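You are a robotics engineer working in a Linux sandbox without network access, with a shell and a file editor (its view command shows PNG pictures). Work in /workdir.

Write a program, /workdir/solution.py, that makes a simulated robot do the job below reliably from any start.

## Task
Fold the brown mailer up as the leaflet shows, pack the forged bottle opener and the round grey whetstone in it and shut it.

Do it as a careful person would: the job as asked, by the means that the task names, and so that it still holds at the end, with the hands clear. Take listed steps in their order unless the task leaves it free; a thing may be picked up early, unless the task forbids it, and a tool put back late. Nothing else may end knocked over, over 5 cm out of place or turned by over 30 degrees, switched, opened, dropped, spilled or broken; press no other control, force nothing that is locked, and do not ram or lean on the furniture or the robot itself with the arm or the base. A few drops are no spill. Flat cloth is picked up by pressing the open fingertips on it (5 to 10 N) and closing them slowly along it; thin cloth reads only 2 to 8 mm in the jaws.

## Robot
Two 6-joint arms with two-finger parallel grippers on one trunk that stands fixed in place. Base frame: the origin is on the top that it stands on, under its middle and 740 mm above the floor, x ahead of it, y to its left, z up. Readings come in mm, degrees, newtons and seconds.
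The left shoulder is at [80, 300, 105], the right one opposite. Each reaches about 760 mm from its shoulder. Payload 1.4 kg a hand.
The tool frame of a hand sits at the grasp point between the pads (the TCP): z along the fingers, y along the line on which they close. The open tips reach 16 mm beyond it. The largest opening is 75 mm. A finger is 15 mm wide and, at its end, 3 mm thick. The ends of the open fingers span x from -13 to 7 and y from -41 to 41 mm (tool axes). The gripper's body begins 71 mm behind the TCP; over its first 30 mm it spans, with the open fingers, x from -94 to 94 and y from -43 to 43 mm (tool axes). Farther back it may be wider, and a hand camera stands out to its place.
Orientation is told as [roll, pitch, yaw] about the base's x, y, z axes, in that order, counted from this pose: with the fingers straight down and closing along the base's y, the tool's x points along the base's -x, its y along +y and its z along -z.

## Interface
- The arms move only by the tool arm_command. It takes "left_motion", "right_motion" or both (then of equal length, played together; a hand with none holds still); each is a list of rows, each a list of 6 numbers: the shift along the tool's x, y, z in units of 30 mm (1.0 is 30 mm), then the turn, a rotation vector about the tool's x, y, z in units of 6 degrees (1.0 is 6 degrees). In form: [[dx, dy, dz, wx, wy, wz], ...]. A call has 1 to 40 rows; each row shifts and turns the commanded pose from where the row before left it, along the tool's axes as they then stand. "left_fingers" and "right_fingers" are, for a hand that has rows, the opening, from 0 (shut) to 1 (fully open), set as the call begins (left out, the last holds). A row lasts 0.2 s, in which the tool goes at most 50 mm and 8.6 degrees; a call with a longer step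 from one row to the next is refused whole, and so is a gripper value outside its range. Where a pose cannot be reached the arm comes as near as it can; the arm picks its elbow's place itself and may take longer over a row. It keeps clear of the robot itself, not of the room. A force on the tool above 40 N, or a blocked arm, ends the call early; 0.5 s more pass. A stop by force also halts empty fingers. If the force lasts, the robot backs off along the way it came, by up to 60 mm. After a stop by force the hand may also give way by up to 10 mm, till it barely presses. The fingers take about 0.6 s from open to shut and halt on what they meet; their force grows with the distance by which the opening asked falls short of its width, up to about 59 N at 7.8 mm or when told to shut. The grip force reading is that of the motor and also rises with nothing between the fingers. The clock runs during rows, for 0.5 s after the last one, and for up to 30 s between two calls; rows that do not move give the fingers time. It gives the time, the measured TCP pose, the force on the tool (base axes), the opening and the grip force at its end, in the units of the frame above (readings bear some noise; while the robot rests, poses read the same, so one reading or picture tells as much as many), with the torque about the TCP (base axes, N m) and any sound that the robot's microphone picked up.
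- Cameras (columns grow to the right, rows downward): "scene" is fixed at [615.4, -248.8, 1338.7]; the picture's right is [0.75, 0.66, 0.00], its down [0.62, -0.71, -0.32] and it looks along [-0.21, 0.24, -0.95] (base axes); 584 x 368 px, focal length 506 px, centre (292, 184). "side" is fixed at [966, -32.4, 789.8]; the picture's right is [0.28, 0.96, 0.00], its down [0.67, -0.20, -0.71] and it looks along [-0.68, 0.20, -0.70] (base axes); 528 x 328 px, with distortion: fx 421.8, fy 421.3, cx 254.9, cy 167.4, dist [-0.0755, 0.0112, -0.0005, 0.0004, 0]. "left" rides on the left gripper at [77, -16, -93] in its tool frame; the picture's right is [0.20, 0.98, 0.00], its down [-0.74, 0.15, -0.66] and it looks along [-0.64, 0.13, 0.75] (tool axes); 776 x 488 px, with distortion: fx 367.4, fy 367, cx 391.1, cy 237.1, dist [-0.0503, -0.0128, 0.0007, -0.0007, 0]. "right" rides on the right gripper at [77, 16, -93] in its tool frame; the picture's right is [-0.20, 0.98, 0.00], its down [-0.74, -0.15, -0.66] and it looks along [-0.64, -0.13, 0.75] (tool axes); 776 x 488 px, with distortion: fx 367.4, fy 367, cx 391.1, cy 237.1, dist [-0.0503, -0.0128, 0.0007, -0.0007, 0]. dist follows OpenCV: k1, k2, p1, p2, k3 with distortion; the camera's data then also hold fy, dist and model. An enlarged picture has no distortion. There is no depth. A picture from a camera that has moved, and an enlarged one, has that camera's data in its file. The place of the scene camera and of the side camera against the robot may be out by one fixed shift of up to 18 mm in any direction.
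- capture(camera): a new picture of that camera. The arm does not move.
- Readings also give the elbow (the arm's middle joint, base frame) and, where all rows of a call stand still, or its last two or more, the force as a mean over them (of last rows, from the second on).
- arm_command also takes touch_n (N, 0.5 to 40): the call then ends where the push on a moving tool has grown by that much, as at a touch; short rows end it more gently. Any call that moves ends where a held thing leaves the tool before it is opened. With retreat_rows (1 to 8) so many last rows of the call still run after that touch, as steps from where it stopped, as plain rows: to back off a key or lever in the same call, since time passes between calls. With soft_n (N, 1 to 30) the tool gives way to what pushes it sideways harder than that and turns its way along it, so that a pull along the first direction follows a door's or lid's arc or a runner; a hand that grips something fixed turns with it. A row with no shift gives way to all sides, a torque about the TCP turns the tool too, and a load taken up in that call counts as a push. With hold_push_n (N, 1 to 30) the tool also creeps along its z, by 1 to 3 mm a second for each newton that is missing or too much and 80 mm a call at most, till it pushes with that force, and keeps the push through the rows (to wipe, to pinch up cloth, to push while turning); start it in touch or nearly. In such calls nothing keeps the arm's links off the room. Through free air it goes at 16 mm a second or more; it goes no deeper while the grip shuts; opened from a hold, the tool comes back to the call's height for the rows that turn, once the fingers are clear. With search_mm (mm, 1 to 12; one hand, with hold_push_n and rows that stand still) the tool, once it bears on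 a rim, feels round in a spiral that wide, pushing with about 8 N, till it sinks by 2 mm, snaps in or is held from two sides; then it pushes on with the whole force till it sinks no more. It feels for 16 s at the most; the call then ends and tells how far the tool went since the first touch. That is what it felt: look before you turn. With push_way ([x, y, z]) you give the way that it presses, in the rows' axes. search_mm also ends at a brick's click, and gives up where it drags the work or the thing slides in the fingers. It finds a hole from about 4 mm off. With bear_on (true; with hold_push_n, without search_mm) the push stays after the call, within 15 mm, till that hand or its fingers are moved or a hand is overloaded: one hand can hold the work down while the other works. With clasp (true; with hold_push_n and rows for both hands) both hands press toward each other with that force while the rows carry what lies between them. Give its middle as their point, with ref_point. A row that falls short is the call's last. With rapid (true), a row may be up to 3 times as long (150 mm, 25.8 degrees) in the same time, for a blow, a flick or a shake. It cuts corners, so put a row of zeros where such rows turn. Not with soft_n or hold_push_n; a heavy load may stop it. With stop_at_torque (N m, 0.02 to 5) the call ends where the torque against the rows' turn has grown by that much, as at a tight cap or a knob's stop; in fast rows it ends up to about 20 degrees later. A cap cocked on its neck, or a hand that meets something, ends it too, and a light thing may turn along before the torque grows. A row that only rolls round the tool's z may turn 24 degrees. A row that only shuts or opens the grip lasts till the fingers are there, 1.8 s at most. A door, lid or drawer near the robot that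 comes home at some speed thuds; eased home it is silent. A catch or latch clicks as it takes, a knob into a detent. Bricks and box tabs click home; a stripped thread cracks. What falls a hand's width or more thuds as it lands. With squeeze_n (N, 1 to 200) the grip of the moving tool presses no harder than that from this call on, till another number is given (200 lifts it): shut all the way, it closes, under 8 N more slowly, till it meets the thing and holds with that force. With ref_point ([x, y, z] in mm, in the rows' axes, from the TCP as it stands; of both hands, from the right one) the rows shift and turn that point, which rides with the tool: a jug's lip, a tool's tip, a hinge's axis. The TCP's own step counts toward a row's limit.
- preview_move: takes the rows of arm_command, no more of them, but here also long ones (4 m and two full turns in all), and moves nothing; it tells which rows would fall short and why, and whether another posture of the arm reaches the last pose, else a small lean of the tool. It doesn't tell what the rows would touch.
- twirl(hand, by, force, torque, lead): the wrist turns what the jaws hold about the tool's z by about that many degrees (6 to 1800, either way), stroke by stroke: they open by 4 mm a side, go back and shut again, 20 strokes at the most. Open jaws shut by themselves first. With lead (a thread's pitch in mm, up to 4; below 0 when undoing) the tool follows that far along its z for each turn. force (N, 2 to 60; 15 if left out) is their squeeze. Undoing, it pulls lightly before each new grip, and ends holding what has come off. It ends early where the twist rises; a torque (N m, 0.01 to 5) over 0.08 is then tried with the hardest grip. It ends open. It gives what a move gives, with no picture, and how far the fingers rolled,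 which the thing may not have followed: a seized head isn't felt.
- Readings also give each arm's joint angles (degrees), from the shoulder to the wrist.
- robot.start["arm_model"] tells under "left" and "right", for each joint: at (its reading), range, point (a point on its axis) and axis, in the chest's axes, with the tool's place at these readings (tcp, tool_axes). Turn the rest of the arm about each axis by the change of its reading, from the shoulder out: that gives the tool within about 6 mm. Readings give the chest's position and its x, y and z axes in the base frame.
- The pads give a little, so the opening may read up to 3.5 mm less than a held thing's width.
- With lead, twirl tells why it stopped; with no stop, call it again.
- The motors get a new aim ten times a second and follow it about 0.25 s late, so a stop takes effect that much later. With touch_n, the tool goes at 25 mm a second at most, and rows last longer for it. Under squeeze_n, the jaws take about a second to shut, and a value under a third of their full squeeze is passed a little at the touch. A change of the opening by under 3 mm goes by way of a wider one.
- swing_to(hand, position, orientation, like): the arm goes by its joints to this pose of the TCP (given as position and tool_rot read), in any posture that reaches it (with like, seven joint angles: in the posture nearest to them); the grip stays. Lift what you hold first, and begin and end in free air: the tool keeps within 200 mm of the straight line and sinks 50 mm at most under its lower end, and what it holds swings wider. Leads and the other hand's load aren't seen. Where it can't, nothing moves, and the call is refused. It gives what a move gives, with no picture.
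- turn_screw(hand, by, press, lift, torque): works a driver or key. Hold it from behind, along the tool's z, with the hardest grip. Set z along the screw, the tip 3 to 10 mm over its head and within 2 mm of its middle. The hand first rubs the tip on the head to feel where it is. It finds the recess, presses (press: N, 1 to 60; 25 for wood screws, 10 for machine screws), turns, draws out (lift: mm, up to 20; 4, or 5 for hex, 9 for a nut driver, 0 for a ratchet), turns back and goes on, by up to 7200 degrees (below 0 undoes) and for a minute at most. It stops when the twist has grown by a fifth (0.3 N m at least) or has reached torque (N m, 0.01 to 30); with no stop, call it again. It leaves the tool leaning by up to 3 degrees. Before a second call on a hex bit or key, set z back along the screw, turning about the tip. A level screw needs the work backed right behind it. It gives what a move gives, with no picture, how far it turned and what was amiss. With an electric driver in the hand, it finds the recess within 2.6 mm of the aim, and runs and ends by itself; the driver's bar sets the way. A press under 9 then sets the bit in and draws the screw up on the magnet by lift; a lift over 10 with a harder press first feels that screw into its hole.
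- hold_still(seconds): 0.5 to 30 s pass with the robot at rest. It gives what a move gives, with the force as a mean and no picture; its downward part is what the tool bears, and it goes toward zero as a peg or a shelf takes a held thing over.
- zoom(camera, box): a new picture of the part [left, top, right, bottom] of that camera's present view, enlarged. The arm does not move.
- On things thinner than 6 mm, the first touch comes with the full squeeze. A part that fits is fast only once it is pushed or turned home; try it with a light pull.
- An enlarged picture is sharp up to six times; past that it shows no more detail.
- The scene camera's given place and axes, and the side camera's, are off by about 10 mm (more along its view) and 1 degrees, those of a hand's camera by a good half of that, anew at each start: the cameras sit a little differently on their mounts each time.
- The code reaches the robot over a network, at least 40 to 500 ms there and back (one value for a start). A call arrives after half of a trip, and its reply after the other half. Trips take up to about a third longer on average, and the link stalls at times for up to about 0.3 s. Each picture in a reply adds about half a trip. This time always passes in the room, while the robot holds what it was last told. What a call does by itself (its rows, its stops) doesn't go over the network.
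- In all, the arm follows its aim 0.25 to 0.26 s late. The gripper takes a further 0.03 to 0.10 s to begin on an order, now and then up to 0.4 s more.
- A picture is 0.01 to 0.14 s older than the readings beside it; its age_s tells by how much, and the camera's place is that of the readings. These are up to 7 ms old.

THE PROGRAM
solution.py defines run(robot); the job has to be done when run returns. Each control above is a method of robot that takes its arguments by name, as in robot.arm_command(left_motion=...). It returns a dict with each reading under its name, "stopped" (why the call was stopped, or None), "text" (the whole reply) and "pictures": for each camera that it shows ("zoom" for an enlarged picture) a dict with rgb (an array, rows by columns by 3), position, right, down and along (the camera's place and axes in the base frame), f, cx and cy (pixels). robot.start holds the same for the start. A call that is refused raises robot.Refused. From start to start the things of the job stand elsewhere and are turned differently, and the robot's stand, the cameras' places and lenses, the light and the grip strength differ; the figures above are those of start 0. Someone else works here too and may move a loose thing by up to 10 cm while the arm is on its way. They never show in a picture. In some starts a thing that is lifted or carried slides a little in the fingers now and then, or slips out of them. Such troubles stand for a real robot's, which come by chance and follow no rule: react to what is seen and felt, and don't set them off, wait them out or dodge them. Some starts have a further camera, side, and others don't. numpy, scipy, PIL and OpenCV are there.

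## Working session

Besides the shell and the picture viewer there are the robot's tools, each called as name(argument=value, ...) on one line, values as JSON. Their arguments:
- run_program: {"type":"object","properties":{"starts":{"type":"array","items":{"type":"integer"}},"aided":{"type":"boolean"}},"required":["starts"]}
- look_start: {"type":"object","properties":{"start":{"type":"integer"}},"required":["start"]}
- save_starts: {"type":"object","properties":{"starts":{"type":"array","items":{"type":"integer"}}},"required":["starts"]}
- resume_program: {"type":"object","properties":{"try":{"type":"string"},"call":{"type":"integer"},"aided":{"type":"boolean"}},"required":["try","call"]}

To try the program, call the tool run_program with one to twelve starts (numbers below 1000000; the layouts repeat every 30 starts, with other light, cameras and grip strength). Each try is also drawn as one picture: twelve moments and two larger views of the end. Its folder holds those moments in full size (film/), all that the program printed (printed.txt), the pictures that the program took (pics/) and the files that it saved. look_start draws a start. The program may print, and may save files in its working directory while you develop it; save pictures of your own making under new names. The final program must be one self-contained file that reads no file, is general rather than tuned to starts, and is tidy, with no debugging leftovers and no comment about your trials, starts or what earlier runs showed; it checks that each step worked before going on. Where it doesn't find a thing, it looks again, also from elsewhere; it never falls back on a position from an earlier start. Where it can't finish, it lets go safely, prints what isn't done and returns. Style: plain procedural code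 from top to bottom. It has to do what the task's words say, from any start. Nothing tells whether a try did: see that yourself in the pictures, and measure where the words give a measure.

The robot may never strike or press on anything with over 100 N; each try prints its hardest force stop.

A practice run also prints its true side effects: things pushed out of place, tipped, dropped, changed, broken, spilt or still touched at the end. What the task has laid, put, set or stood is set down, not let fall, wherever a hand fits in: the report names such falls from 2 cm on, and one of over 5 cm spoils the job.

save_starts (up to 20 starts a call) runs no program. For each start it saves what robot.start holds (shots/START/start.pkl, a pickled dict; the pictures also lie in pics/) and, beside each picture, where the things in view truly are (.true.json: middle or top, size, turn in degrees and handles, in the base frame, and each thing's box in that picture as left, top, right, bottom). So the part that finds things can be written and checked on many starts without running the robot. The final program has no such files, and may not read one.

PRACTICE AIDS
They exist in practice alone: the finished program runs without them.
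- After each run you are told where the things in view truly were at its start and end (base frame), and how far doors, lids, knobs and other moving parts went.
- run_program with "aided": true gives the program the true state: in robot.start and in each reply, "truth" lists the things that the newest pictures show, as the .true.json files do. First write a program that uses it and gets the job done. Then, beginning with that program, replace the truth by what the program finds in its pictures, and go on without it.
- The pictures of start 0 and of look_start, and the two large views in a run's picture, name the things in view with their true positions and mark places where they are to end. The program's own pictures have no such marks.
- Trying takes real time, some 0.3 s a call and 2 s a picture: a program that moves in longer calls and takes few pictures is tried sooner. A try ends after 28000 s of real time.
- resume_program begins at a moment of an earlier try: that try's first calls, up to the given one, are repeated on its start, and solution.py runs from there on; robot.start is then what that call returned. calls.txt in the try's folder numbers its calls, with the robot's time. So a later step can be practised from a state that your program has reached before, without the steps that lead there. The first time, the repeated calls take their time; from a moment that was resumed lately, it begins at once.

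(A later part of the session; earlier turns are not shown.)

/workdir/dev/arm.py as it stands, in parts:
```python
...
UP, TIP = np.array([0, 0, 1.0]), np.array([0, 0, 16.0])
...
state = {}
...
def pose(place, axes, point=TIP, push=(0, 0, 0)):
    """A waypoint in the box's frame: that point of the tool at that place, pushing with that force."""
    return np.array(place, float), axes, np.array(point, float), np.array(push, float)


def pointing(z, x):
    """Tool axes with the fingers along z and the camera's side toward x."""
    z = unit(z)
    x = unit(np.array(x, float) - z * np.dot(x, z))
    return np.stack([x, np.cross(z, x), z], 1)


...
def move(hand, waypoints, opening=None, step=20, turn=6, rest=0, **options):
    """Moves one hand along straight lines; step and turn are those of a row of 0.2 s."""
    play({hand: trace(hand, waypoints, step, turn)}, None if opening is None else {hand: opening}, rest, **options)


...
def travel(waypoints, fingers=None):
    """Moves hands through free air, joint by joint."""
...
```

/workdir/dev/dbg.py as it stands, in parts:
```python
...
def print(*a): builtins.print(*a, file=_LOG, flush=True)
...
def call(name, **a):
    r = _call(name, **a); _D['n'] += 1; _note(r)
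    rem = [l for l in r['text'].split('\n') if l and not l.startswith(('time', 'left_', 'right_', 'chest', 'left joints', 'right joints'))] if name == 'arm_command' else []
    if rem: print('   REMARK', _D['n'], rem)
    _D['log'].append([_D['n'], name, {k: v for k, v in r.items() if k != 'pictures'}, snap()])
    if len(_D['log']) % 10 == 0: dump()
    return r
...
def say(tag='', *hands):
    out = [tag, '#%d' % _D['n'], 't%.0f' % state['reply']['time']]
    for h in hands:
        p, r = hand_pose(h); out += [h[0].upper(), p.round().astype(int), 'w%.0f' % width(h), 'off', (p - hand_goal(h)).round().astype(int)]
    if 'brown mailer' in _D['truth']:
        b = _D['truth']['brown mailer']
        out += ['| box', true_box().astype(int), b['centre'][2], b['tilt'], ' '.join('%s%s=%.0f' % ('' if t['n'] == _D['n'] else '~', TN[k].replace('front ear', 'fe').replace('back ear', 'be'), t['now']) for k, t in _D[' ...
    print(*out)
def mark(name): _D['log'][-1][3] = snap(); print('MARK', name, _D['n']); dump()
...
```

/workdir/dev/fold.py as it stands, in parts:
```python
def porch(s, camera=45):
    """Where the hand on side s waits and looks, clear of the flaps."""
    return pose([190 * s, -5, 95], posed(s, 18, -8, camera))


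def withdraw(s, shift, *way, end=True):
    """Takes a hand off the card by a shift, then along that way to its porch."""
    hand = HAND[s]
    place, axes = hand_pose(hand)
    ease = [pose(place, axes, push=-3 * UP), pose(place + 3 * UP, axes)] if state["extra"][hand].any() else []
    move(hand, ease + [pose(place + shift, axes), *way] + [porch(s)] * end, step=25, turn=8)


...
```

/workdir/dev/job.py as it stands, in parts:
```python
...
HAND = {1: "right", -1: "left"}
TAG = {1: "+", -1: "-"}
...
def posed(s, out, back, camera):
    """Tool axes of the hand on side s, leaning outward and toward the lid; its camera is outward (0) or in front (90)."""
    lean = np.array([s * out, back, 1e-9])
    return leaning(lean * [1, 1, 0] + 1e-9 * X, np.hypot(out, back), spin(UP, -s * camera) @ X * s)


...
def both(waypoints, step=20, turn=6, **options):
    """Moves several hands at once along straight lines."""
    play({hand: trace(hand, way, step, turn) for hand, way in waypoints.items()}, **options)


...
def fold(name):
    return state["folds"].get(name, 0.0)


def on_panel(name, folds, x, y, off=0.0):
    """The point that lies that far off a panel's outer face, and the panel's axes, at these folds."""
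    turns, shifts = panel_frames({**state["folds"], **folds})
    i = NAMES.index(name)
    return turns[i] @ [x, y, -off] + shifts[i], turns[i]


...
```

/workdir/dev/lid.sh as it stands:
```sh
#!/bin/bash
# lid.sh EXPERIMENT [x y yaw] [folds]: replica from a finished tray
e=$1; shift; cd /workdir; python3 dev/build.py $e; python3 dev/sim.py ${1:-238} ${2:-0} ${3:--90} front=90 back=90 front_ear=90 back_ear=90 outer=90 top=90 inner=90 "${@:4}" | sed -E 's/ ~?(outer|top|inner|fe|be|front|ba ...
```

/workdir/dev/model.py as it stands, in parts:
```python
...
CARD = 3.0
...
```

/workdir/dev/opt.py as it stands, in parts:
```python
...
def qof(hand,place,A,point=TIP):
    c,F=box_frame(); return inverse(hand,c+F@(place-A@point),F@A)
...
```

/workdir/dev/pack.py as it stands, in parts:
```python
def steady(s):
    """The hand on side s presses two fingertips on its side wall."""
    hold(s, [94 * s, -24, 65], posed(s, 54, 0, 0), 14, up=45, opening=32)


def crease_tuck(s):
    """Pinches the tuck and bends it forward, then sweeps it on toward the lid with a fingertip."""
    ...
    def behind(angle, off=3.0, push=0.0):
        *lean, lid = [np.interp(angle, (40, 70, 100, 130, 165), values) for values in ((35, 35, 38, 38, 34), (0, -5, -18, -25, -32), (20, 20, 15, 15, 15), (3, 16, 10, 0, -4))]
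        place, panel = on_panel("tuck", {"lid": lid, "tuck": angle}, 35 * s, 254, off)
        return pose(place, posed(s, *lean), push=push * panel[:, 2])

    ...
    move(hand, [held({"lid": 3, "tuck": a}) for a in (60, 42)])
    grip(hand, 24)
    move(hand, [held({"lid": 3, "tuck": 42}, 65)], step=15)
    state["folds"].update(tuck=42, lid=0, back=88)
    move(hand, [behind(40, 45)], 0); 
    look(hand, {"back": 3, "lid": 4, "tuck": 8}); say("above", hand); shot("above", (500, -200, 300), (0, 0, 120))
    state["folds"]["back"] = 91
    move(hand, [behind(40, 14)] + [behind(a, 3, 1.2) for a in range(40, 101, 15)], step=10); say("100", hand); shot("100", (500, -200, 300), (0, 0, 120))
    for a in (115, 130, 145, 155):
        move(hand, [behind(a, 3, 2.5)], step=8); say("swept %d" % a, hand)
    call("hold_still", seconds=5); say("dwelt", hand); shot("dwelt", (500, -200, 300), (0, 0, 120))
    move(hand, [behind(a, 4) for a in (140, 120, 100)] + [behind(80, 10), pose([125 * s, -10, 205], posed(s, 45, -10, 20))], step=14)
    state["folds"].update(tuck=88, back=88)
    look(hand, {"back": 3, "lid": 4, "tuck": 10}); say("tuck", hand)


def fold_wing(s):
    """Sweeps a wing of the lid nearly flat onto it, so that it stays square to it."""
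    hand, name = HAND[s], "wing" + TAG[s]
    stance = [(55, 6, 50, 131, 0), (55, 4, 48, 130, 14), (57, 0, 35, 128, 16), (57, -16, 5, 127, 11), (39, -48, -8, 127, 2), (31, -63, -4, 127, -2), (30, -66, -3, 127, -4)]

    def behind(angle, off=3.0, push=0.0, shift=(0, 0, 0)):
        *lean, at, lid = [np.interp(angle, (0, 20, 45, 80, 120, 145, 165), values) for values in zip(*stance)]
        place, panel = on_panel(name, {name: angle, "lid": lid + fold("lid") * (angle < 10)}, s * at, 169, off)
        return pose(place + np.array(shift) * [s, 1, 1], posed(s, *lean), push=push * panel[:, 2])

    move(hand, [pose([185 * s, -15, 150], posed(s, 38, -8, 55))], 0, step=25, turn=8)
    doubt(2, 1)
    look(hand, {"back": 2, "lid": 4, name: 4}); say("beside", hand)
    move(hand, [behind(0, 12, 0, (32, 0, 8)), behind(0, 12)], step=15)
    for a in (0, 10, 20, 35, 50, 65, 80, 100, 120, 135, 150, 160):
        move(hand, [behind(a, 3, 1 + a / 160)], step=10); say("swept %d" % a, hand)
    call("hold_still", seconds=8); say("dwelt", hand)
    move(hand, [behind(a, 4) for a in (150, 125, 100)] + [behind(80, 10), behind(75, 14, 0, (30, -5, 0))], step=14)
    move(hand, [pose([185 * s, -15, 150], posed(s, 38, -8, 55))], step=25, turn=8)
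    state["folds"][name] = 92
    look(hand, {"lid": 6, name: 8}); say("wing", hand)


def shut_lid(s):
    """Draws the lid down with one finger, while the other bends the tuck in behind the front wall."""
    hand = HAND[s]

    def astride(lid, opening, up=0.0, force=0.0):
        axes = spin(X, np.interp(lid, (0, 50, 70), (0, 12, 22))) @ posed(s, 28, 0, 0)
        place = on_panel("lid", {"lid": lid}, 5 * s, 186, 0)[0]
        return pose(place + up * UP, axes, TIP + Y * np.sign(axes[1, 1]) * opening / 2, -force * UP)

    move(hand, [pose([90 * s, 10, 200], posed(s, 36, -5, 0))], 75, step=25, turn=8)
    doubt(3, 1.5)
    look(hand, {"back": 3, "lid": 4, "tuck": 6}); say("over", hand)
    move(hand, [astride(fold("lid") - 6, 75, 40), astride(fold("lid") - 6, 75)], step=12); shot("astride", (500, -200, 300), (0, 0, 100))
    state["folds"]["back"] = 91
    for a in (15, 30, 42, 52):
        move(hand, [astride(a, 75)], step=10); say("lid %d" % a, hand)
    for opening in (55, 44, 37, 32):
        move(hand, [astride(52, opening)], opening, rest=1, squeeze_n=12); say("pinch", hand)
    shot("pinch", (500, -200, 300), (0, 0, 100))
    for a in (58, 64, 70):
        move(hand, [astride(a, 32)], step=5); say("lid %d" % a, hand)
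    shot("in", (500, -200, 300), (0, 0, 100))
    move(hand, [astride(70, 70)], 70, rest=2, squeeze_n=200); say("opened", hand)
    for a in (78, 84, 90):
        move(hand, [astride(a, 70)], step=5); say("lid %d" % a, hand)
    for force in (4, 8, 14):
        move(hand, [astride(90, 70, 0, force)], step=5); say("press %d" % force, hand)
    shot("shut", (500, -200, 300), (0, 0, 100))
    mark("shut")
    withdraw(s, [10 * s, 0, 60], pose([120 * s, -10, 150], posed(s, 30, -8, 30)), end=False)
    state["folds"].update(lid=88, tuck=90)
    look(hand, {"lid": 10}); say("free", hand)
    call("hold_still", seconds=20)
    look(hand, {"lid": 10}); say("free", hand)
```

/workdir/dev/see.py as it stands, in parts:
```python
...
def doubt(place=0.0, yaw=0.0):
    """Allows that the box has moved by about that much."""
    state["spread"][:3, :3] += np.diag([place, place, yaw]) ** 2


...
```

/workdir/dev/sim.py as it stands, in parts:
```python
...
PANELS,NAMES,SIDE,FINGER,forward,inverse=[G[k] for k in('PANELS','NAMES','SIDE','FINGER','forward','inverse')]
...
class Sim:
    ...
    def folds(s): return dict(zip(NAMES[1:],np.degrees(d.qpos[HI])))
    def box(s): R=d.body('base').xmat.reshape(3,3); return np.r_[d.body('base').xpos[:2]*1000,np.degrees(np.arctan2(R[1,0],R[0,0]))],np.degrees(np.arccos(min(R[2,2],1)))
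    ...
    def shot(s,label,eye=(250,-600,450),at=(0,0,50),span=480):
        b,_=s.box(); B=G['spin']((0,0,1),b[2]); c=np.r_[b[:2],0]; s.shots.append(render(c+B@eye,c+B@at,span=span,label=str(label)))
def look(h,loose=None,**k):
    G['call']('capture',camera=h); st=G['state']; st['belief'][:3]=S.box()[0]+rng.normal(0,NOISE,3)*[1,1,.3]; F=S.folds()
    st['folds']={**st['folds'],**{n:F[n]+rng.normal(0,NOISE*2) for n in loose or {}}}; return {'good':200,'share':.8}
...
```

```bash
cd /workdir; cp dev/pack.py tmp/pack_old.py; python3 - <<'E'
s=open('dev/pack.py').read()
a=s.index('def fold_wing(s):'); b=s.index('def shut_lid(s):')
new='''def crease_wings():
    """Each hand pinches a wing of the lid. In turn, one holds the lid while the other bends its wing past square."""
    def held(s, angle, away=0.0):
        name = "wing" + TAG[s]
        place, panel = on_panel(name, {name: angle}, 120 * s, 173, -CARD / 2)
        axes = pointing(panel @ [-0.6 * s, -1, 0], panel @ X * s)
        return pose(place - away * axes[:, 2], axes)

    both({HAND[s]: [pose([190 * s, -5, 150], posed(s, 32, -8, 50))] for s in HAND}, step=25, turn=8, fingers=dict.fromkeys(SIDE, 40))
    doubt(3, 1.5)
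    for s in HAND:
        look(HAND[s], {"back": 3, "lid": 4, "wing" + TAG[s]: 4})
    rest = {s: fold("wing" + TAG[s]) for s in HAND}
    both({HAND[s]: [held(s, rest[s], 55), held(s, rest[s])] for s in HAND}, step=14); say("astride", *SIDE); shot("astride", (500, -200, 300), (0, 0, 120))
    both(dict.fromkeys(SIDE, []), fingers=dict.fromkeys(SIDE, 0), rest=2, squeeze_n=30); say("gripped", *SIDE)
    for s in HAND:
        move(HAND[s], [held(s, a) for a in np.linspace(rest[s], 110, 8)], turn=6, rest=15); say("bent", *SIDE); shot("bent", (500, -200, 300), (0, 0, 120))
        move(HAND[s], [held(s, a) for a in (95, 80, 62)])
    both(dict.fromkeys(SIDE, []), fingers=dict.fromkeys(SIDE, 26), rest=2, squeeze_n=200)
    both({HAND[s]: [held(s, 62, 50), pose([180 * s, -15, 150], posed(s, 38, -8, 55))] for s in HAND}, step=18)
    state["folds"].update({"wing+": 58, "wing-": 58})
    doubt(3, 1.5)
    for s in HAND:
        look(HAND[s], {"back": 3, "lid": 4, "wing" + TAG[s]: 8})
    say("wings")


def enter_wings():
    """Two fingertips press the wings in and draw the lid down by them, till the side walls hold them."""
    def outside(s, angle, lid, off=1.5, aside=0.0):
        name = "wing" + TAG[s]
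        place = on_panel(name, {name: angle, "lid": lid}, 118 * s, 177, off)[0]
        return pose(place + aside * s * X, posed(s, 50, -8, 85))

    both({HAND[s]: [pose([180 * s, -15, 150], posed(s, 38, -8, 55))] for s in HAND}, step=25, turn=8, fingers=dict.fromkeys(SIDE, 0))
    doubt(3, 1.5)
    for s in HAND:
        look(HAND[s], {"back": 3, "lid": 4, "tuck": 5, "wing" + TAG[s]: 5})
    rest, lid = {s: fold("wing" + TAG[s]) for s in HAND}, fold("lid")
    both({HAND[s]: [outside(s, rest[s], lid, aside=40), outside(s, rest[s], lid, aside=12)] for s in HAND}); say("beside", *SIDE)
    for t in (0, 0.5, 1):
        both({HAND[s]: [outside(s, rest[s] + t * (106 - rest[s]), lid + 4 * t)] for s in HAND}, step=5); say("pressed", *SIDE)
    shot("pressed", (500, -200, 300), (0, 0, 120))
    state["folds"]["back"] = 91
    for lid in (16, 30, 44, 58):
        both({HAND[s]: [outside(s, 106, lid)] for s in HAND}, step=5); say("drawn", *SIDE)
    shot("drawn", (500, -200, 300), (0, 0, 120))
    call("hold_still", seconds=5)
    both({HAND[s]: [outside(s, 90, 54), outside(s, 90, 54, aside=30), pose([180 * s, -15, 130], posed(s, 38, -8, 55))] for s in HAND}, step=12)
    state["folds"].update({"wing+": 88, "wing-": 88, "lid": 45, "back": 89})
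    doubt(3, 1.5)
    for s in HAND:
        look(HAND[s], {"back": 3, "lid": 10, "tuck": 5, "wing" + TAG[s]: 5})
    say("entered"); shot("entered", (500, -200, 300), (0, 0, 120))


'''
s=s[:a]+new+s[b:]
s=s.replace("for a in (115, 130, 145, 155):","for a in (115, 130):").replace("for a in (140, 120, 100)] + [behind(80, 10)","for a in (115, 100, 80)] + [behind(60, 10)").replace("update(tuck=88, back=88)","update(tuck=68, back=88)")
s=s.replace("for a in (15, 30, 42, 52):","for a in (46, 52):")
open('dev/pack.py','w').write(s)
E
cat > dev/e27.py <<'E'
def trial():
    if 'SIM' in globals():
        state['belief'][:3]=SIM.box()[0]; state['folds']=SIM.folds(); travel({HAND[s]:[porch(s)] for s in HAND})
    crease_wings(); mark("wings")
    steady(-1)
    crease_tuck(1); mark("tuck")
    withdraw(-1, [-20, 0, 25], end=False)
    enter_wings(); mark("entered")
    steady(-1)
    shut_lid(1)
E
dev/lid.sh e27 232 0 -90
```

```text
astride #5 t8 L [-120   52  122] w40 off [0 0 0] R [120  52 122] w40 off [0 0 0] | box [232   0 -90] 2 0
gripped #6 t11 L [-120   53  122] w3 off [0 0 0] R [120  53 122] w3 off [0 0 0] | box [232   0 -89] 2 0
bent #7 t20 L [-120   56  121] w3 off [ 0  3 -1] R [ 77  21 123] w3 off [ 1 -1  1] | box [236  -3 -89] 2 0 tuck=-2 wing+=110
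   SIM SELF 1 right fore/left fore
bent #9 t31 L [-77  21 122] w3 off [-1 -1  0] R [105  25 122] w3 off [2 1 0] | box [234  -1 -87] 2 0 tuck=-8 wing+=65 wing-=108
   SIM SELF 4 right fore/left fore
wings #14 t39 | box [233   0 -87] 2 0 ~tuck=-3 ~wing+=60 ~wing-=58
MARK wings 14
over #19 t48 R [124   5 215] w34 off [0 0 0] | box [234  -1 -87] 2 0 ~lid=1 ~tuck=-1 ~wing+=58 ~wing-=57
astride #20 t51 R [ 45  51 182] w34 off [0 0 0] | box [234  -1 -87] 2 0 wing+=58 wing-=56
bent #22 t62 R [ 47  21 163] w3 off [2 2 1] | box [231  -3 -89] 2 0 lid=4 tuck=83 wing+=56 wing-=51
above #27 t72 R [ 31  65 224] w0 off [0 0 0] | box [232  -3 -89] 2 0 ~lid=1 ~tuck=42 ~wing+=56 ~wing-=52
100 #28 t76 R [ 37  -7 153] w0 off [2 0 3] | box [228  -5 -91] 2 0 lid=7 tuck=101 wing+=55 wing-=47
swept 115 #29 t78 R [ 36   2 145] w0 off [ 1 -1  0] | box [228  -5 -91] 2 0 lid=3 tuck=117 wing+=55 wing-=48
swept 130 #30 t79 R [ 36  20 144] w0 off [1 4 5] | box [228  -5 -91] 2 0 lid=-6 tuck=127 wing+=55 wing-=48
dwelt #31 t84 R [ 35  22 144] w0 off [0 6 5] | box [229  -5 -91] 2 0 lid=-8 tuck=127 wing+=55 wing-=49
tuck #33 t88 R [124  -3 205] w0 off [0 0 0] | box [229  -5 -91] 2 0 ~lid=5 ~tuck=73 ~wing+=55 ~wing-=50
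MARK tuck 33
beside #38 t95 L [-121   26  124] w0 off [0 0 0] R [120  25 124] w0 off [0 0 0] | box [229  -4 -91] 2 0 lid=4 tuck=70 wing+=55 wing-=51
pressed #39 t97 L [-110   26  124] w0 off [-1 -1  0] R [108  24 124] w0 off [ 1 -1  0] | box [229  -4 -91] 2 0 lid=3 tuck=69 wing+=60 wing-=57
pressed #40 t99 L [-98  17 122] w0 off [-1  1 -1] R [ 97  16 122] w0 off [ 1  0 -1] | box [229  -4 -91] 2 0 lid=6 tuck=69 wing+=80 wing-=78
pressed #41 t100 L [-85  14 119] w0 off [-3  0 -2] R [ 85  13 119] w0 off [ 3 -1 -2] | box [229  -4 -91] 2 0 lid=9 tuck=69 wing+=102 wing-=102
drawn #42 t102 L [-85   4 112] w0 off [-3  0 -2] R [ 85   3 112] w0 off [ 3  0 -2] | box [229  -4 -91] 2 0 lid=18 tuck=69 wing+=102 wing-=103
drawn #43 t103 L [-85  -9  99] w0 off [-3 -1 -2] R [85 -9 99] w0 off [ 3 -1 -2] | box [229  -4 -91] 2 0 lid=32 tuck=68 wing+=103 wing-=103
drawn #44 t105 L [-85 -17  83] w0 off [-3 -1 -2] R [ 85 -17  83] w0 off [ 3 -1 -2] | box [229  -4 -91] 2 0 lid=47 tuck=68 wing+=102 wing-=103
drawn #45 t107 L [-85 -21  66] w0 off [-3 -1 -2] R [ 85 -22  66] w0 off [ 3 -1 -2] | box [229  -4 -91] 2 0 lid=61 tuck=68 wing+=102 wing-=103
entered #49 t115 | box [230  -4 -91] 2 0 ~lid=58 ~tuck=67 ~wing+=89 ~wing-=89
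MARK entered 49
over #54 t123 R [ 89  10 200] w75 off [0 0 0] | box [230  -5 -91] 2 0 ~lid=56 ~tuck=67 ~wing+=89 ~wing-=89
lid 46 #56 t128 R [  5 -39 105] w75 off [0 0 0] | box [230  -6 -91] 2 0 lid=55 tuck=67 wing+=89 wing-=89
lid 52 #57 t129 R [  5 -44  98] w75 off [0 0 0] | box [230  -6 -91] 2 0 lid=55 tuck=67 wing+=89 wing-=89
pinch #58 t132 R [  4 -27 108] w55 off [-1  7  8] | box [230  -6 -91] 2 0 lid=45 tuck=91 wing+=89 wing-=89
pinch #59 t134 R [  4 -29 105] w44 off [-1  0  3] | box [229  -6 -91] 2 0 lid=52 tuck=91 wing+=89 wing-=89
pinch #60 t137 R [  4 -27 105] w37 off [-1 -2  2] | box [229  -6 -91] 2 0 lid=54 tuck=97 wing+=89 wing-=89
pinch #61 t139 R [  4 -25 105] w32 off [-1 -2  2] | box [230  -6 -91] 2 0 lid=54 tuck=105 wing+=89 wing-=89
lid 58 #62 t141 R [  4 -28 100] w32 off [-1 -1  4] | box [230  -6 -91] 2 0 lid=58 tuck=104 wing+=89 wing-=89
lid 64 #63 t142 R [  3 -30  96] w32 off [-2  0  8] | box [230  -6 -91] 2 0 lid=61 tuck=103 wing+=89 wing-=89
lid 70 #64 t143 R [  2 -31  95] w33 off [-3  3 15] | box [230  -6 -91] 2 0 lid=61 tuck=103 wing+=89 wing-=89
opened #65 t146 R [  1 -43  81] w70 off [-4  8  8] | box [230  -6 -91] 2 0 lid=63 tuck=73 wing+=89 wing-=89
lid 78 #66 t148 R [  1 -45  76] w71 off [-4  9 13] | box [230  -6 -91] 2 0 lid=67 tuck=72 wing+=89 wing-=89
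lid 84 #67 t149 R [  0 -45  73] w71 off [-5 10 18] | box [230  -6 -91] 2 0 lid=69 tuck=72 wing+=89 wing-=89
lid 90 #68 t150 R [ -1 -44  70] w71 off [-6 11 23] | box [230  -6 -91] 2 0 lid=72 tuck=72 wing+=89 wing-=89
press 4 #69 t151 R [ -1 -49  55] w70 off [-6  6  8] | box [230  -6 -91] 2 0 lid=85 tuck=62 wing+=89 wing-=89
press 8 #70 t153 R [ -1 -50  54] w70 off [-6  6  7] | box [230  -6 -91] 2 0 lid=85 tuck=57 wing+=89 wing-=89
press 14 #71 t154 R [  0 -51  53] w70 off [-5  5  5] | box [230  -6 -91] 1 0 lid=86 tuck=52 wing+=89 wing-=88
MARK shut 71
free #73 t157 R [119  -9 150] w70 off [0 0 0] | box [230  -6 -91] 2 0 ~lid=81 ~tuck=61 ~wing+=89 ~wing-=89
free #75 t178 R [119  -8 151] w70 off [0 1 1] | box [230  -6 -91] 2 0 ~lid=79 ~tuck=66 ~wing+=89 ~wing-=89
 sim 178 s, real 11 s
```

```bash
cd /workdir; python3 - <<'E'
s=open('dev/pack.py').read()
s=s.replace("np.linspace(rest[s], 110, 8)","np.linspace(rest[s], 104, 8)").replace("for a in (95, 80, 62)]","for a in (90, 75, 55)]").replace("held(s, 62, 50)","held(s, 55, 50)").replace("[-0.6 * s, -1, 0]","[-0.5 * s, -1, 0]")
s=s.replace("for lid in (16, 30, 44, 58):","for lid in (16, 30, 42, 50):").replace("outside(s, 90, 54), outside(s, 90, 54, aside=30)","outside(s, 90, 48), outside(s, 90, 46, aside=30)")
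s=s.replace("for opening in (55, 44, 37, 32):","for opening in (55, 44, 37, 31, 25):").replace("astride(a, 32)","astride(a, 25)")
open('dev/pack.py','w').write(s)
E
dev/lid.sh e27 232 0 -90 | grep -E "SIM|bent|wings|drawn|enter|lid [0-9]|pinch|open|press |free"
```

```text
bent #7 t20 L [-121   55  121] w3 off [-1  2 -1] R [ 80  21 124] w2 off [1 0 2] | box [228  -2 -89] 9 8 lid=8 tuck=-6 wing+=105
   SIM SELF 1 right fore/left fore
bent #9 t31 L [-82  22 123] w3 off [-2  1  1] R [107  28 124] w2 off [0 2 2] | box [233   0 -86] 2 0 tuck=-12 wing+=59 wing-=101
   SIM SELF 4 right fore/left fore
wings #14 t39 | box [233   0 -87] 2 0 ~tuck=-4 ~wing+=56 ~wing-=51
MARK wings 14
bent #22 t62 R [ 47  21 163] w3 off [2 1 1] | box [231  -3 -88] 2 0 lid=5 tuck=82 wing+=53 wing-=45
drawn #42 t102 L [-85   4 112] w0 off [-3  0 -2] R [ 85   3 112] w0 off [ 3  0 -2] | box [229  -3 -89] 2 0 lid=19 tuck=68 wing+=100 wing-=104
drawn #43 t104 L [-85  -8  99] w0 off [-3  0 -2] R [85 -9 99] w0 off [ 3 -1 -3] | box [229  -3 -89] 2 0 lid=33 tuck=68 wing+=100 wing-=104
drawn #44 t105 L [-85 -16  85] w0 off [-3 -1 -2] R [ 85 -16  85] w0 off [ 3 -1 -3] | box [229  -3 -89] 2 0 lid=45 tuck=68 wing+=100 wing-=104
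drawn #45 t107 L [-85 -19  76] w0 off [-3 -1 -2] R [ 85 -19  76] w0 off [ 3 -1 -2] | box [229  -3 -89] 2 0 lid=53 tuck=68 wing+=101 wing-=104
entered #49 t115 | box [229  -4 -89] 2 0 ~lid=50 ~tuck=67 ~wing+=89 ~wing-=89
MARK entered 49
lid 46 #56 t128 R [  5 -38 106] w75 off [0 0 0] | box [230  -5 -90] 2 0 lid=48 tuck=69 wing+=89 wing-=89
lid 52 #57 t129 R [  5 -39 102] w75 off [0 4 4] | box [230  -5 -90] 2 0 lid=49 tuck=68 wing+=89 wing-=89
pinch #58 t132 R [  4 -20 113] w59 off [-1 14 13] | box [230  -5 -90] 2 0 lid=37 tuck=93 wing+=88 wing-=89
pinch #59 t135 R [  3 -16 113] w57 off [-2 12 12] | box [230  -5 -90] 2 0 lid=36 tuck=102 wing+=88 wing-=89
pinch #60 t137 R [  4 -16 109] w38 off [-1 10  7] | box [229  -5 -90] 2 0 lid=44 tuck=116 wing+=89 wing-=89
pinch #61 t140 R [  4 -17 108] w32 off [-1  5  5] | box [228  -6 -91] 2 0 lid=47 tuck=122 wing+=89 wing-=89
pinch #62 t142 R [  4 -16 108] w26 off [-1  4  5] | box [228  -6 -91] 2 0 lid=48 tuck=131 wing+=89 wing-=89
lid 58 #63 t144 R [  3 -20 103] w26 off [-2  4  6] | box [228  -6 -91] 2 0 lid=53 tuck=130 wing+=89 wing-=89
lid 64 #64 t145 R [  3 -24  96] w26 off [-2  3  7] | box [228  -6 -91] 2 0 lid=59 tuck=129 wing+=89 wing-=89
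lid 70 #65 t146 R [  3 -28  89] w26 off [-2  2  7] | box [228  -6 -91] 2 0 lid=66 tuck=129 wing+=89 wing-=89
opened #66 t149 R [  4 -45  77] w70 off [-1  6  4] | box [227  -6 -91] 2 0 lid=67 tuck=104 wing+=89 wing-=89
lid 78 #67 t151 R [  4 -48  70] w70 off [-1  6  7] | box [227  -6 -91] 2 0 lid=73 tuck=102 wing+=89 wing-=89
lid 84 #68 t152 R [  3 -50  61] w70 off [-2  5  6] | box [227  -6 -91] 2 0 lid=80 tuck=98 wing+=89 wing-=89
lid 90 #69 t154 R [  3 -50  57] w70 off [-2  6 10] | box [228  -6 -91] 2 0 lid=84 tuck=95 wing+=89 wing-=89
press 4 #70 t155 R [  3 -51  49] w70 off [-2  5  2] | box [227  -6 -91] 2 0 lid=90 tuck=90 wing+=89 wing-=88
press 8 #71 t156 R [  3 -52  47] w70 off [-2  3 -1] | box [227  -6 -91] 2 0 lid=93 tuck=87 wing+=89 wing-=88
press 14 #72 t157 R [  3 -52  47] w70 off [-2  3 -1] | box [227  -6 -91] 1 0 lid=93 tuck=87 wing+=89 wing-=88
free #74 t161 R [119  -4 150] w70 off [0 0 0] | box [227  -6 -91] 2 0 ~lid=93 ~tuck=87 ~wing+=89 ~wing-=88
free #76 t181 R [119  -3 151] w70 off [0 1 1] | box [227  -6 -91] 2 0 ~lid=92 ~tuck=88 ~wing+=89 ~wing-=88
```

```bash
cd /workdir; cat > tmp/o2.py <<'E'
exec(open('/workdir/dev/opt.py').read())
state['belief'][:3]=[232,0,-90]; state['folds']=dict(front=90,back=90)
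def held(s,angle,lean,away=0,flip=1):
    name="wing"+TAG[s]
    place,panel=on_panel(name,{name:angle},120*s,173,-1.5)
    axes=pointing(panel@[-lean*s,-1,0],panel@X*s*flip)
    return qof(HAND[s],place-away*axes[:,2],axes)
for lean in (0.35,0.5,0.7):
  print('lean',lean)
  for aR in (0,20,40,55):
    print(aR,[ '%d:%.0f/%.0f'%(aL,M(held(-1,aL,lean)[0],held(1,aR,lean)[0])[0],held(-1,aL,lean)[1]) for aL in (0,20,40,55,70,85,105)])
print(held(1,55,.5),held(1,105,.5),held(1,0,.5))
E
python3 tmp/o2.py; cat dev/selfc.py
```

```text
lean 0.35
0 ['0:60/21', '20:63/26', '40:68/28', '55:62/28', '70:61/26', '85:49/23', '105:28/17']
20 ['0:63/21', '20:55/26', '40:51/28', '55:49/28', '70:44/26', '85:33/23', '105:12/17']
40 ['0:68/21', '20:51/26', '40:34/28', '55:26/28', '70:21/26', '85:12/23', '105:2/17']
55 ['0:62/21', '20:49/26', '40:26/28', '55:10/28', '70:3/26', '85:0/23', '105:2/17']
lean 0.5
0 ['0:121/25', '20:110/32', '40:98/36', '55:103/35', '70:93/33', '85:83/28', '105:60/19']
20 ['0:110/25', '20:110/32', '40:98/36', '55:85/35', '70:69/33', '85:61/28', '105:42/19']
40 ['0:98/25', '20:98/32', '40:83/36', '55:69/35', '70:49/33', '85:40/28', '105:13/19']
55 ['0:103/25', '20:85/32', '40:69/36', '55:47/35', '70:28/33', '85:15/28', '105:4/19']
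lean 0.7
0 ['0:139/29', '20:96/39', '40:81/44', '55:91/44', '70:119/40', '85:114/34', '105:68/21']
20 ['0:96/29', '20:96/39', '40:81/44', '55:91/44', '70:96/40', '85:92/34', '105:65/21']
40 ['0:81/29', '20:81/39', '40:81/44', '55:81/44', '70:78/40', '85:50/34', '105:36/21']
55 ['0:91/29', '20:91/39', '40:81/44', '55:86/44', '70:56/40', '85:29/34', '105:6/21']
(array([ 46.1, -15.1, 116.4,  52.6,  94.9,   9.9]), np.float64(35.404698732106176)) (array([ 56.6,  -1.3, 103.2,  69.2, 115.1,  69.6]), np.float64(18.777637696197118)) (array([ 31.6,  -5.9, 107.8,  63.5,  67.6, -55.5]), np.float64(24.527813295138216))
"""margin to the controller's own-body check, from a capsule fit to previews"""
import pickle,numpy as np
def make(G):
    about,SIDE,UPPER,FORE,WRIST,TOOL,FB=[G[k] for k in('about','SIDE','UPPER','FORE','WRIST','TOOL','FORE_BEND')]
    x=pickle.load(open('/workdir/tmp/caps.pkl','rb')); N='base plate link1 upper fore wrist wmotor motor railA railB fingA fingB cam stalk post pole'.split(); Lk=[0,0,1,2,3,4,4,6,6,6,6,6,6,6,-1,-1]
    hand=N[5:14]; mov=N[4:14]
    PB=[((h,a),(h,b)) for h in SIDE for a in hand for b in N[:4]]+[((h,a),(h,b)) for h in SIDE for a in mov for b in N[14:]]+[(('right',a),('left',b)) for a in mov for b in mov]
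    ix=lambda k:N.index(k[1])+(16 if k[0]=='right' else 0); I=np.array([[ix(a),ix(b)] for a,b in PB]); r=np.r_[x[:,6],x[:,6]]
    def ends(hand,q):
        s,q=SIDE[hand],np.radians(q); a,b,c=q[1],q[1]+q[2]-FB,q[1]+q[2]+q[3]; sw=about(2,-s*q[0]); o=np.array([60,300*s,105.]); sh=o+sw@[20,0,0]
        Ra,Rb,Rc=sw@about(1,a),sw@about(1,b),sw@about(1,c); el=sh+Ra[:,2]*UPPER; w1=el+Rb[:,2]*FORE; w2=w1+Rc[:,2]*WRIST; Ry=Rc@about(0,-s*(q[4]-np.pi/2)); Rt=Ry@about(2,-s*q[5]); M=np.diag([1,-s,1.])
        F=[(o,M),(o,sw@M),(sh,Ra@M),(w1,Rb@M),(w2,Rc@M),(w2,Ry@M),(w2+Rt@TOOL,Rt@M),(np.zeros(3),M)]
        return np.array([[F[l][0]+F[l][1]@p[k:k+3] for k in(0,3)] for l,p in zip(Lk,x)])
    def margin(ql,qr):
        E=np.r_[ends('left',ql),ends('right',qr)]; a,b,c,d=E[I[:,0],0],E[I[:,0],1],E[I[:,1],0],E[I[:,1],1]
        u,v,w=b-a,d-c,a-c; A,B,C,D,Ee=[np.sum(p*q,-1) for p,q in((u,u),(u,v),(v,v),(u,w),(v,w))]
        s=np.clip((B*Ee-C*D)/(A*C-B*B+1e-9),0,1); t=np.clip((B*s+Ee)/(C+1e-9),0,1); s=np.clip((B*t-D)/(A+1e-9),0,1)
        m=np.linalg.norm(w+s[:,None]*u-t[:,None]*v,axis=-1)-r[I[:,0]]-r[I[:,1]]; i=m.argmin()
        return m[i],'%s %s/%s %s'%(*PB[i][0],*PB[i][1])
    return margin
```

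```bash
cd /workdir; python3 - <<'E'
s=open('dev/pack.py').read()
s=s.replace("for a in (90, 75, 55)]","for a in (90, 70, 50, 40)]").replace("[-0.5 * s, -1, 0]","[-0.65 * s, -1, 0]").replace("held(s, 55, 50)","held(s, 50, 50)")
s=s.replace("""    both(dict.fromkeys(SIDE, []), fingers=dict.fromkeys(SIDE, 26), rest=2, squeeze_n=200)""","""    both({HAND[s]: [held(s, 50)] for s in HAND}, fingers=dict.fromkeys(SIDE, 26), rest=2, squeeze_n=200)""")
s=s.replace("for force in (4, 8, 14):","for force in (2, 4, 8):")
open('dev/pack.py','w').write(s)
E
dev/lid.sh e27 232 0 -90 | grep -E "SIM|bent|wings|drawn|enter|lid [0-9]|pinch|open|press |free|Stuck" | cut -c1-150; python3 dev/build.py e27 053_start26:258
```

```text
bent #7 t20 L [-121   52  121] w3 off [-1  0 -1] R [ 82  21 123] w3 off [2 0 1] | box [216  -4 -89] 19 18 lid=18 wing+=105
bent #9 t31 L [-80  20 123] w3 off [ 0 -1  1] R [114  34 123] w3 off [1 2 1] | box [230   0 -89] 6 5 lid=5 wing+=41 wing-=104
wings #14 t40 | box [236   0 -89] 2 0 ~lid=2 ~wing+=46 ~wing-=45
MARK wings 14
bent #22 t63 R [ 46  20 163] w3 off [1 1 0] | box [236  -1 -91] 2 0 lid=7 tuck=81 wing+=50 wing-=45
drawn #42 t103 L [-86   4 112] w0 off [-4  0 -3] R [ 85   3 112] w0 off [ 3  0 -3] | box [234  -1 -92] 2 0 lid=19 tuck=69 wing+=99 wing-=104
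drawn #43 t104 L [-85  -8  99] w0 off [-3  0 -3] R [85 -9 98] w0 off [ 3 -1 -3] | box [234  -1 -92] 2 0 lid=34 tuck=69 wing+=100 wing-=104
drawn #44 t106 L [-85 -16  85] w0 off [-3  0 -3] R [ 85 -16  85] w0 off [ 3 -1 -3] | box [234  -1 -92] 2 0 lid=46 tuck=68 wing+=100 wing-=105
drawn #45 t108 L [-85 -19  76] w0 off [-3  0 -2] R [ 85 -19  76] w0 off [ 3 -1 -3] | box [234  -1 -92] 2 0 lid=53 tuck=68 wing+=100 wing-=105
entered #49 t116 | box [235  -2 -92] 2 0 ~lid=51 ~tuck=68 ~wing+=89 ~wing-=89
MARK entered 49
lid 46 #56 t129 R [  5 -39 105] w75 off [0 0 0] | box [235  -3 -92] 2 0 lid=49 tuck=68 wing+=89 wing-=89
lid 52 #57 t130 R [  4 -40 101] w75 off [-1  4  3] | box [235  -4 -92] 2 0 lid=50 tuck=68 wing+=89 wing-=89
pinch #58 t132 R [  4 -20 113] w59 off [-1 14 13] | box [235  -4 -92] 2 0 lid=37 tuck=95 wing+=88 wing-=89
pinch #59 t135 R [  3 -15 113] w56 off [-2 13 11] | box [235  -4 -92] 2 0 lid=35 tuck=104 wing+=88 wing-=89
pinch #60 t137 R [  4 -19 107] w38 off [-1  6  4] | box [234  -4 -93] 2 0 lid=47 tuck=113 wing+=89 wing-=89
pinch #61 t140 R [  4 -19 107] w32 off [-1  4  4] | box [233  -4 -93] 2 0 lid=49 tuck=120 wing+=89 wing-=89
pinch #62 t143 R [  3 -17 108] w26 off [-2  3  4] | box [233  -4 -93] 2 0 lid=49 tuck=130 wing+=89 wing-=89
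lid 58 #63 t144 R [  3 -21 103] w26 off [-2  3  6] | box [233  -4 -93] 2 0 lid=54 tuck=129 wing+=89 wing-=89
lid 64 #64 t145 R [  3 -25  96] w26 off [-2  2  6] | box [233  -4 -93] 2 0 lid=60 tuck=128 wing+=89 wing-=89
lid 70 #65 t147 R [  3 -29  88] w26 off [-2  2  7] | box [233  -4 -93] 2 0 lid=66 tuck=127 wing+=89 wing-=89
opened #66 t150 R [  4 -46  77] w70 off [-1  5  4] | box [233  -4 -93] 2 0 lid=67 tuck=104 wing+=89 wing-=89
lid 78 #67 t151 R [  4 -48  70] w70 off [-1  6  7] | box [233  -4 -93] 2 0 lid=73 tuck=102 wing+=89 wing-=89
lid 84 #68 t152 R [  3 -50  61] w70 off [-2  5  6] | box [233  -4 -93] 2 0 lid=81 tuck=98 wing+=89 wing-=89
lid 90 #69 t154 R [  3 -50  57] w70 off [-2  5 10] | box [233  -4 -93] 2 0 lid=84 tuck=95 wing+=89 wing-=89
press 2 #70 t155 R [  2 -51  54] w70 off [-3  5  7] | box [233  -4 -93] 2 0 lid=86 tuck=93 wing+=89 wing-=88
press 4 #71 t156 R [  3 -52  49] w70 off [-2  4  1] | box [233  -4 -93] 2 0 lid=91 tuck=89 wing+=89 wing-=88
press 8 #72 t157 R [  3 -53  47] w70 off [-2  3 -1] | box [233  -4 -93] 2 0 lid=93 tuck=87 wing+=89 wing-=88
free #74 t160 R [119  -5 150] w70 off [0 0 0] | box [233  -4 -93] 2 0 ~lid=93 ~tuck=87 ~wing+=89 ~wing-=88
free #76 t181 R [119  -4 151] w70 off [0 1 1] | box [233  -4 -93] 2 0 ~lid=92 ~tuck=88 ~wing+=89 ~wing-=88
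053_start26 call 258 arm_command
```

```bash
cd /workdir; python3 - <<'E'
s=open('dev/pack.py').read()
s=s.replace("def held(s, angle, away=0.0):","def held(s, angle, away=0.0, up=3.0):").replace("""        return pose(place - away * axes[:, 2], axes)

    both({HAND[s]: [pose([190""","""        return pose(place - away * axes[:, 2] + up * UP, axes)

    both({HAND[s]: [pose([190""").replace("held(s, rest[s])] for s in HAND}, step=14)","held(s, rest[s], up=0)] for s in HAND}, step=14)")
s=s.replace("""say("gripped", *SIDE)
""","""say("gripped", *SIDE)
    both({HAND[s]: [held(s, rest[s])] for s in HAND})
""")
open('dev/pack.py','w').write(s)
E
dev/lid.sh e27 232 0 -90 | grep -E "SIM|bent|wings|Stuck|free" | cut -c1-150; python3 dev/build.py e27 053_start26:258
```

```text
bent #8 t21 L [-123   53  126] w2 off [-3  0  1] R [ 80  21 126] w3 off [0 0 1] | box [233   0 -89] 2 1 wing+=105
bent #10 t33 L [-79  19 125] w3 off [ 0 -2  0] R [113  32 125] w3 off [1 1 0] | box [233   0 -89] 2 0 wing+=40 wing-=104
wings #15 t42 | box [234   0 -89] 2 0 ~lid=2 ~wing+=46 ~wing-=46
MARK wings 15
bent #23 t64 R [ 46  20 163] w3 off [1 1 0] | box [233  -2 -91] 2 0 lid=6 tuck=81 wing+=50 wing-=44
free #75 t162 R [119  -5 149] w70 off [ 0  0 -1] | box [230  -5 -94] 2 0 ~lid=93 ~tuck=87 ~wing+=89 ~wing-=88
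free #77 t182 R [119  -4 150] w70 off [0 1 0] | box [230  -5 -94] 2 0 ~lid=92 ~tuck=88 ~wing+=89 ~wing-=88
053_start26 call 258 arm_command
```

resume_program(try="053_start26", call=258, aided=true)

```text
start 26: the program ran to its end; ended at 606 s after 76 calls; force stops 0; side effects: none; picture: runs/054_start26/film.png
truly, at the start (base frame, mm): brown mailer middle [181.0, 28.0, 2.0], turned 66.0 degrees; forged bottle opener middle [218.0, -428.0, 9.0], turned -115.0 degrees; brown mailer inside top [177.0, 30.0, 3.0], turned 66.0 degrees; round grey whetstone middle [204.0, 360.0, 9.0], turned 132.0 degrees; brown mailer right inner wall middle [260.0, 204.0, 2.0], turned to 0.0 degrees (shut 90.0, open 0.0); brown mailer right wall top middle [247.0, 175.0, 2.0], turned to 0.0 degrees (shut 90.0, open 0.0); brown mailer right front ear middle [302.0, 103.0, 2.0], turned to -0.0 degrees (shut 90.0, open 0.0); brown mailer right outer wall middle [233.0, 145.0, 2.0], turned to -0.0 degrees (shut 90.0, open 0.0); brown mailer right back ear middle [155.0, 169.0, 2.0], turned to 0.0 degrees (shut 90.0, open 0.0); brown mailer front wall middle [255.0, -5.0, 2.0], turned to -0.0 degrees (shut 90.0, open 0.0); brown mailer right lid wing middle [77.0, 194.0, 2.0], turned to 0.0 degrees (shut 90.0, open 0.0); brown mailer left front ear middle [206.0, -112.0, 2.0], turned to -0.0 degrees (shut 90.0, open 0.0); brown mailer left inner wall middle [101.0, -148.0, 2.0], turned to 0.0 degrees (shut 90.0, open 0.0); brown mailer back wall middle [106.0, 62.0, 2.0], turned to -0.0 degrees (shut 90.0, open 0.0); brown mailer left wall top middle [115.0, -118.0, 2.0], turned to 0.0 degrees (shut 90.0, open 0.0); brown mailer left outer wall middle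 [128.0, -89.0, 2.0], turned to -0.0 degrees (shut 90.0, open 0.0)
truly, at the end (base frame, mm): brown mailer middle [182.0, -11.0, 2.0], turned -81.0 degrees; forged bottle opener middle [218.0, -428.0, 9.0], turned -115.0 degrees; brown mailer inside top [186.0, -11.0, 3.0], turned -81.0 degrees; round grey whetstone middle [204.0, 360.0, 9.0], turned 132.0 degrees; brown mailer right lid wing middle [225.0, -105.0, 110.0], turned to 55.5 degrees (shut 90.0, open 0.0); brown mailer left outer wall middle [167.0, 86.0, 31.0], turned to 89.5 degrees (shut 90.0, open 0.0); brown mailer left back ear middle [196.0, 87.0, 29.0], turned to 89.5 degrees (shut 90.0, open 0.0); brown mailer left inner wall middle [168.0, 79.0, 32.0], turned to 94.2 degrees (shut 90.0, open 0.0); brown mailer left wall top middle [167.0, 83.0, 61.0], turned to 85.1 degrees (shut 90.0, open 0.0); brown mailer left front ear middle [138.0, 78.0, 30.0], turned to 89.4 degrees (shut 90.0, open 0.0); brown mailer right wall top middle [196.0, -105.0, 60.0], turned to 92.7 degrees (shut 90.0, open 0.0); brown mailer left lid wing middle [196.0, 92.0, 110.0], turned to 53.7 degrees (shut 90.0, open 0.0); brown mailer tuck flap middle [199.0, -8.0, 170.0], turned to 67.7 degrees (shut 90.0, open 0.0); brown mailer lid middle [228.0, -4.0, 111.0], turned to 3.5 degrees (shut 90.0, open 0.0); brown mailer right outer wall middle [196.0, -109.0, 31.0], turned to 89.5 degrees (shut 90.0, open 0.0); brown mailer right inner wall middle [195.0, -101.0, 31.0], turned to 86.6 degrees (shut 90.0, open 0.0)
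truly, parts that move: brown mailer right inner wall turns from 90 (shut) to 0 (open) degrees: 0 at the start, 0 to 86.6 on the way, 86.6 at the end; brown mailer right wall top turns from 90 (shut) to 0 (open) degrees: 0 at the start, 0 to 93.1 on the way, 92.7 at the end; brown mailer right front ear turns from 90 (shut) to 0 (open) degrees: -0 at the start, -0 to 89.4 on the way, 89.4 at the end; brown mailer right outer wall turns from 90 (shut) to 0 (open) degrees: -0 at the start, -0 to 89.5 on the way, 89.5 at the end; brown mailer right back ear turns from 90 (shut) to 0 (open) degrees: 0 at the start, 0 to 89.5 on the way, 89.5 at the end; brown mailer front wall turns from 90 (shut) to 0 (open) degrees: -0 at the start, -0 to 89.4 on the way, 89.2 at the end; brown mailer right lid wing turns from 90 (shut) to 0 (open) degrees: 0 at the start, -1.9 to 101.9 on the way, 55.5 at the end; brown mailer left front ear turns from 90 (shut) to 0 (open) degrees: -0 at the start, -0 to 90 on the way, 89.4 at the end
```

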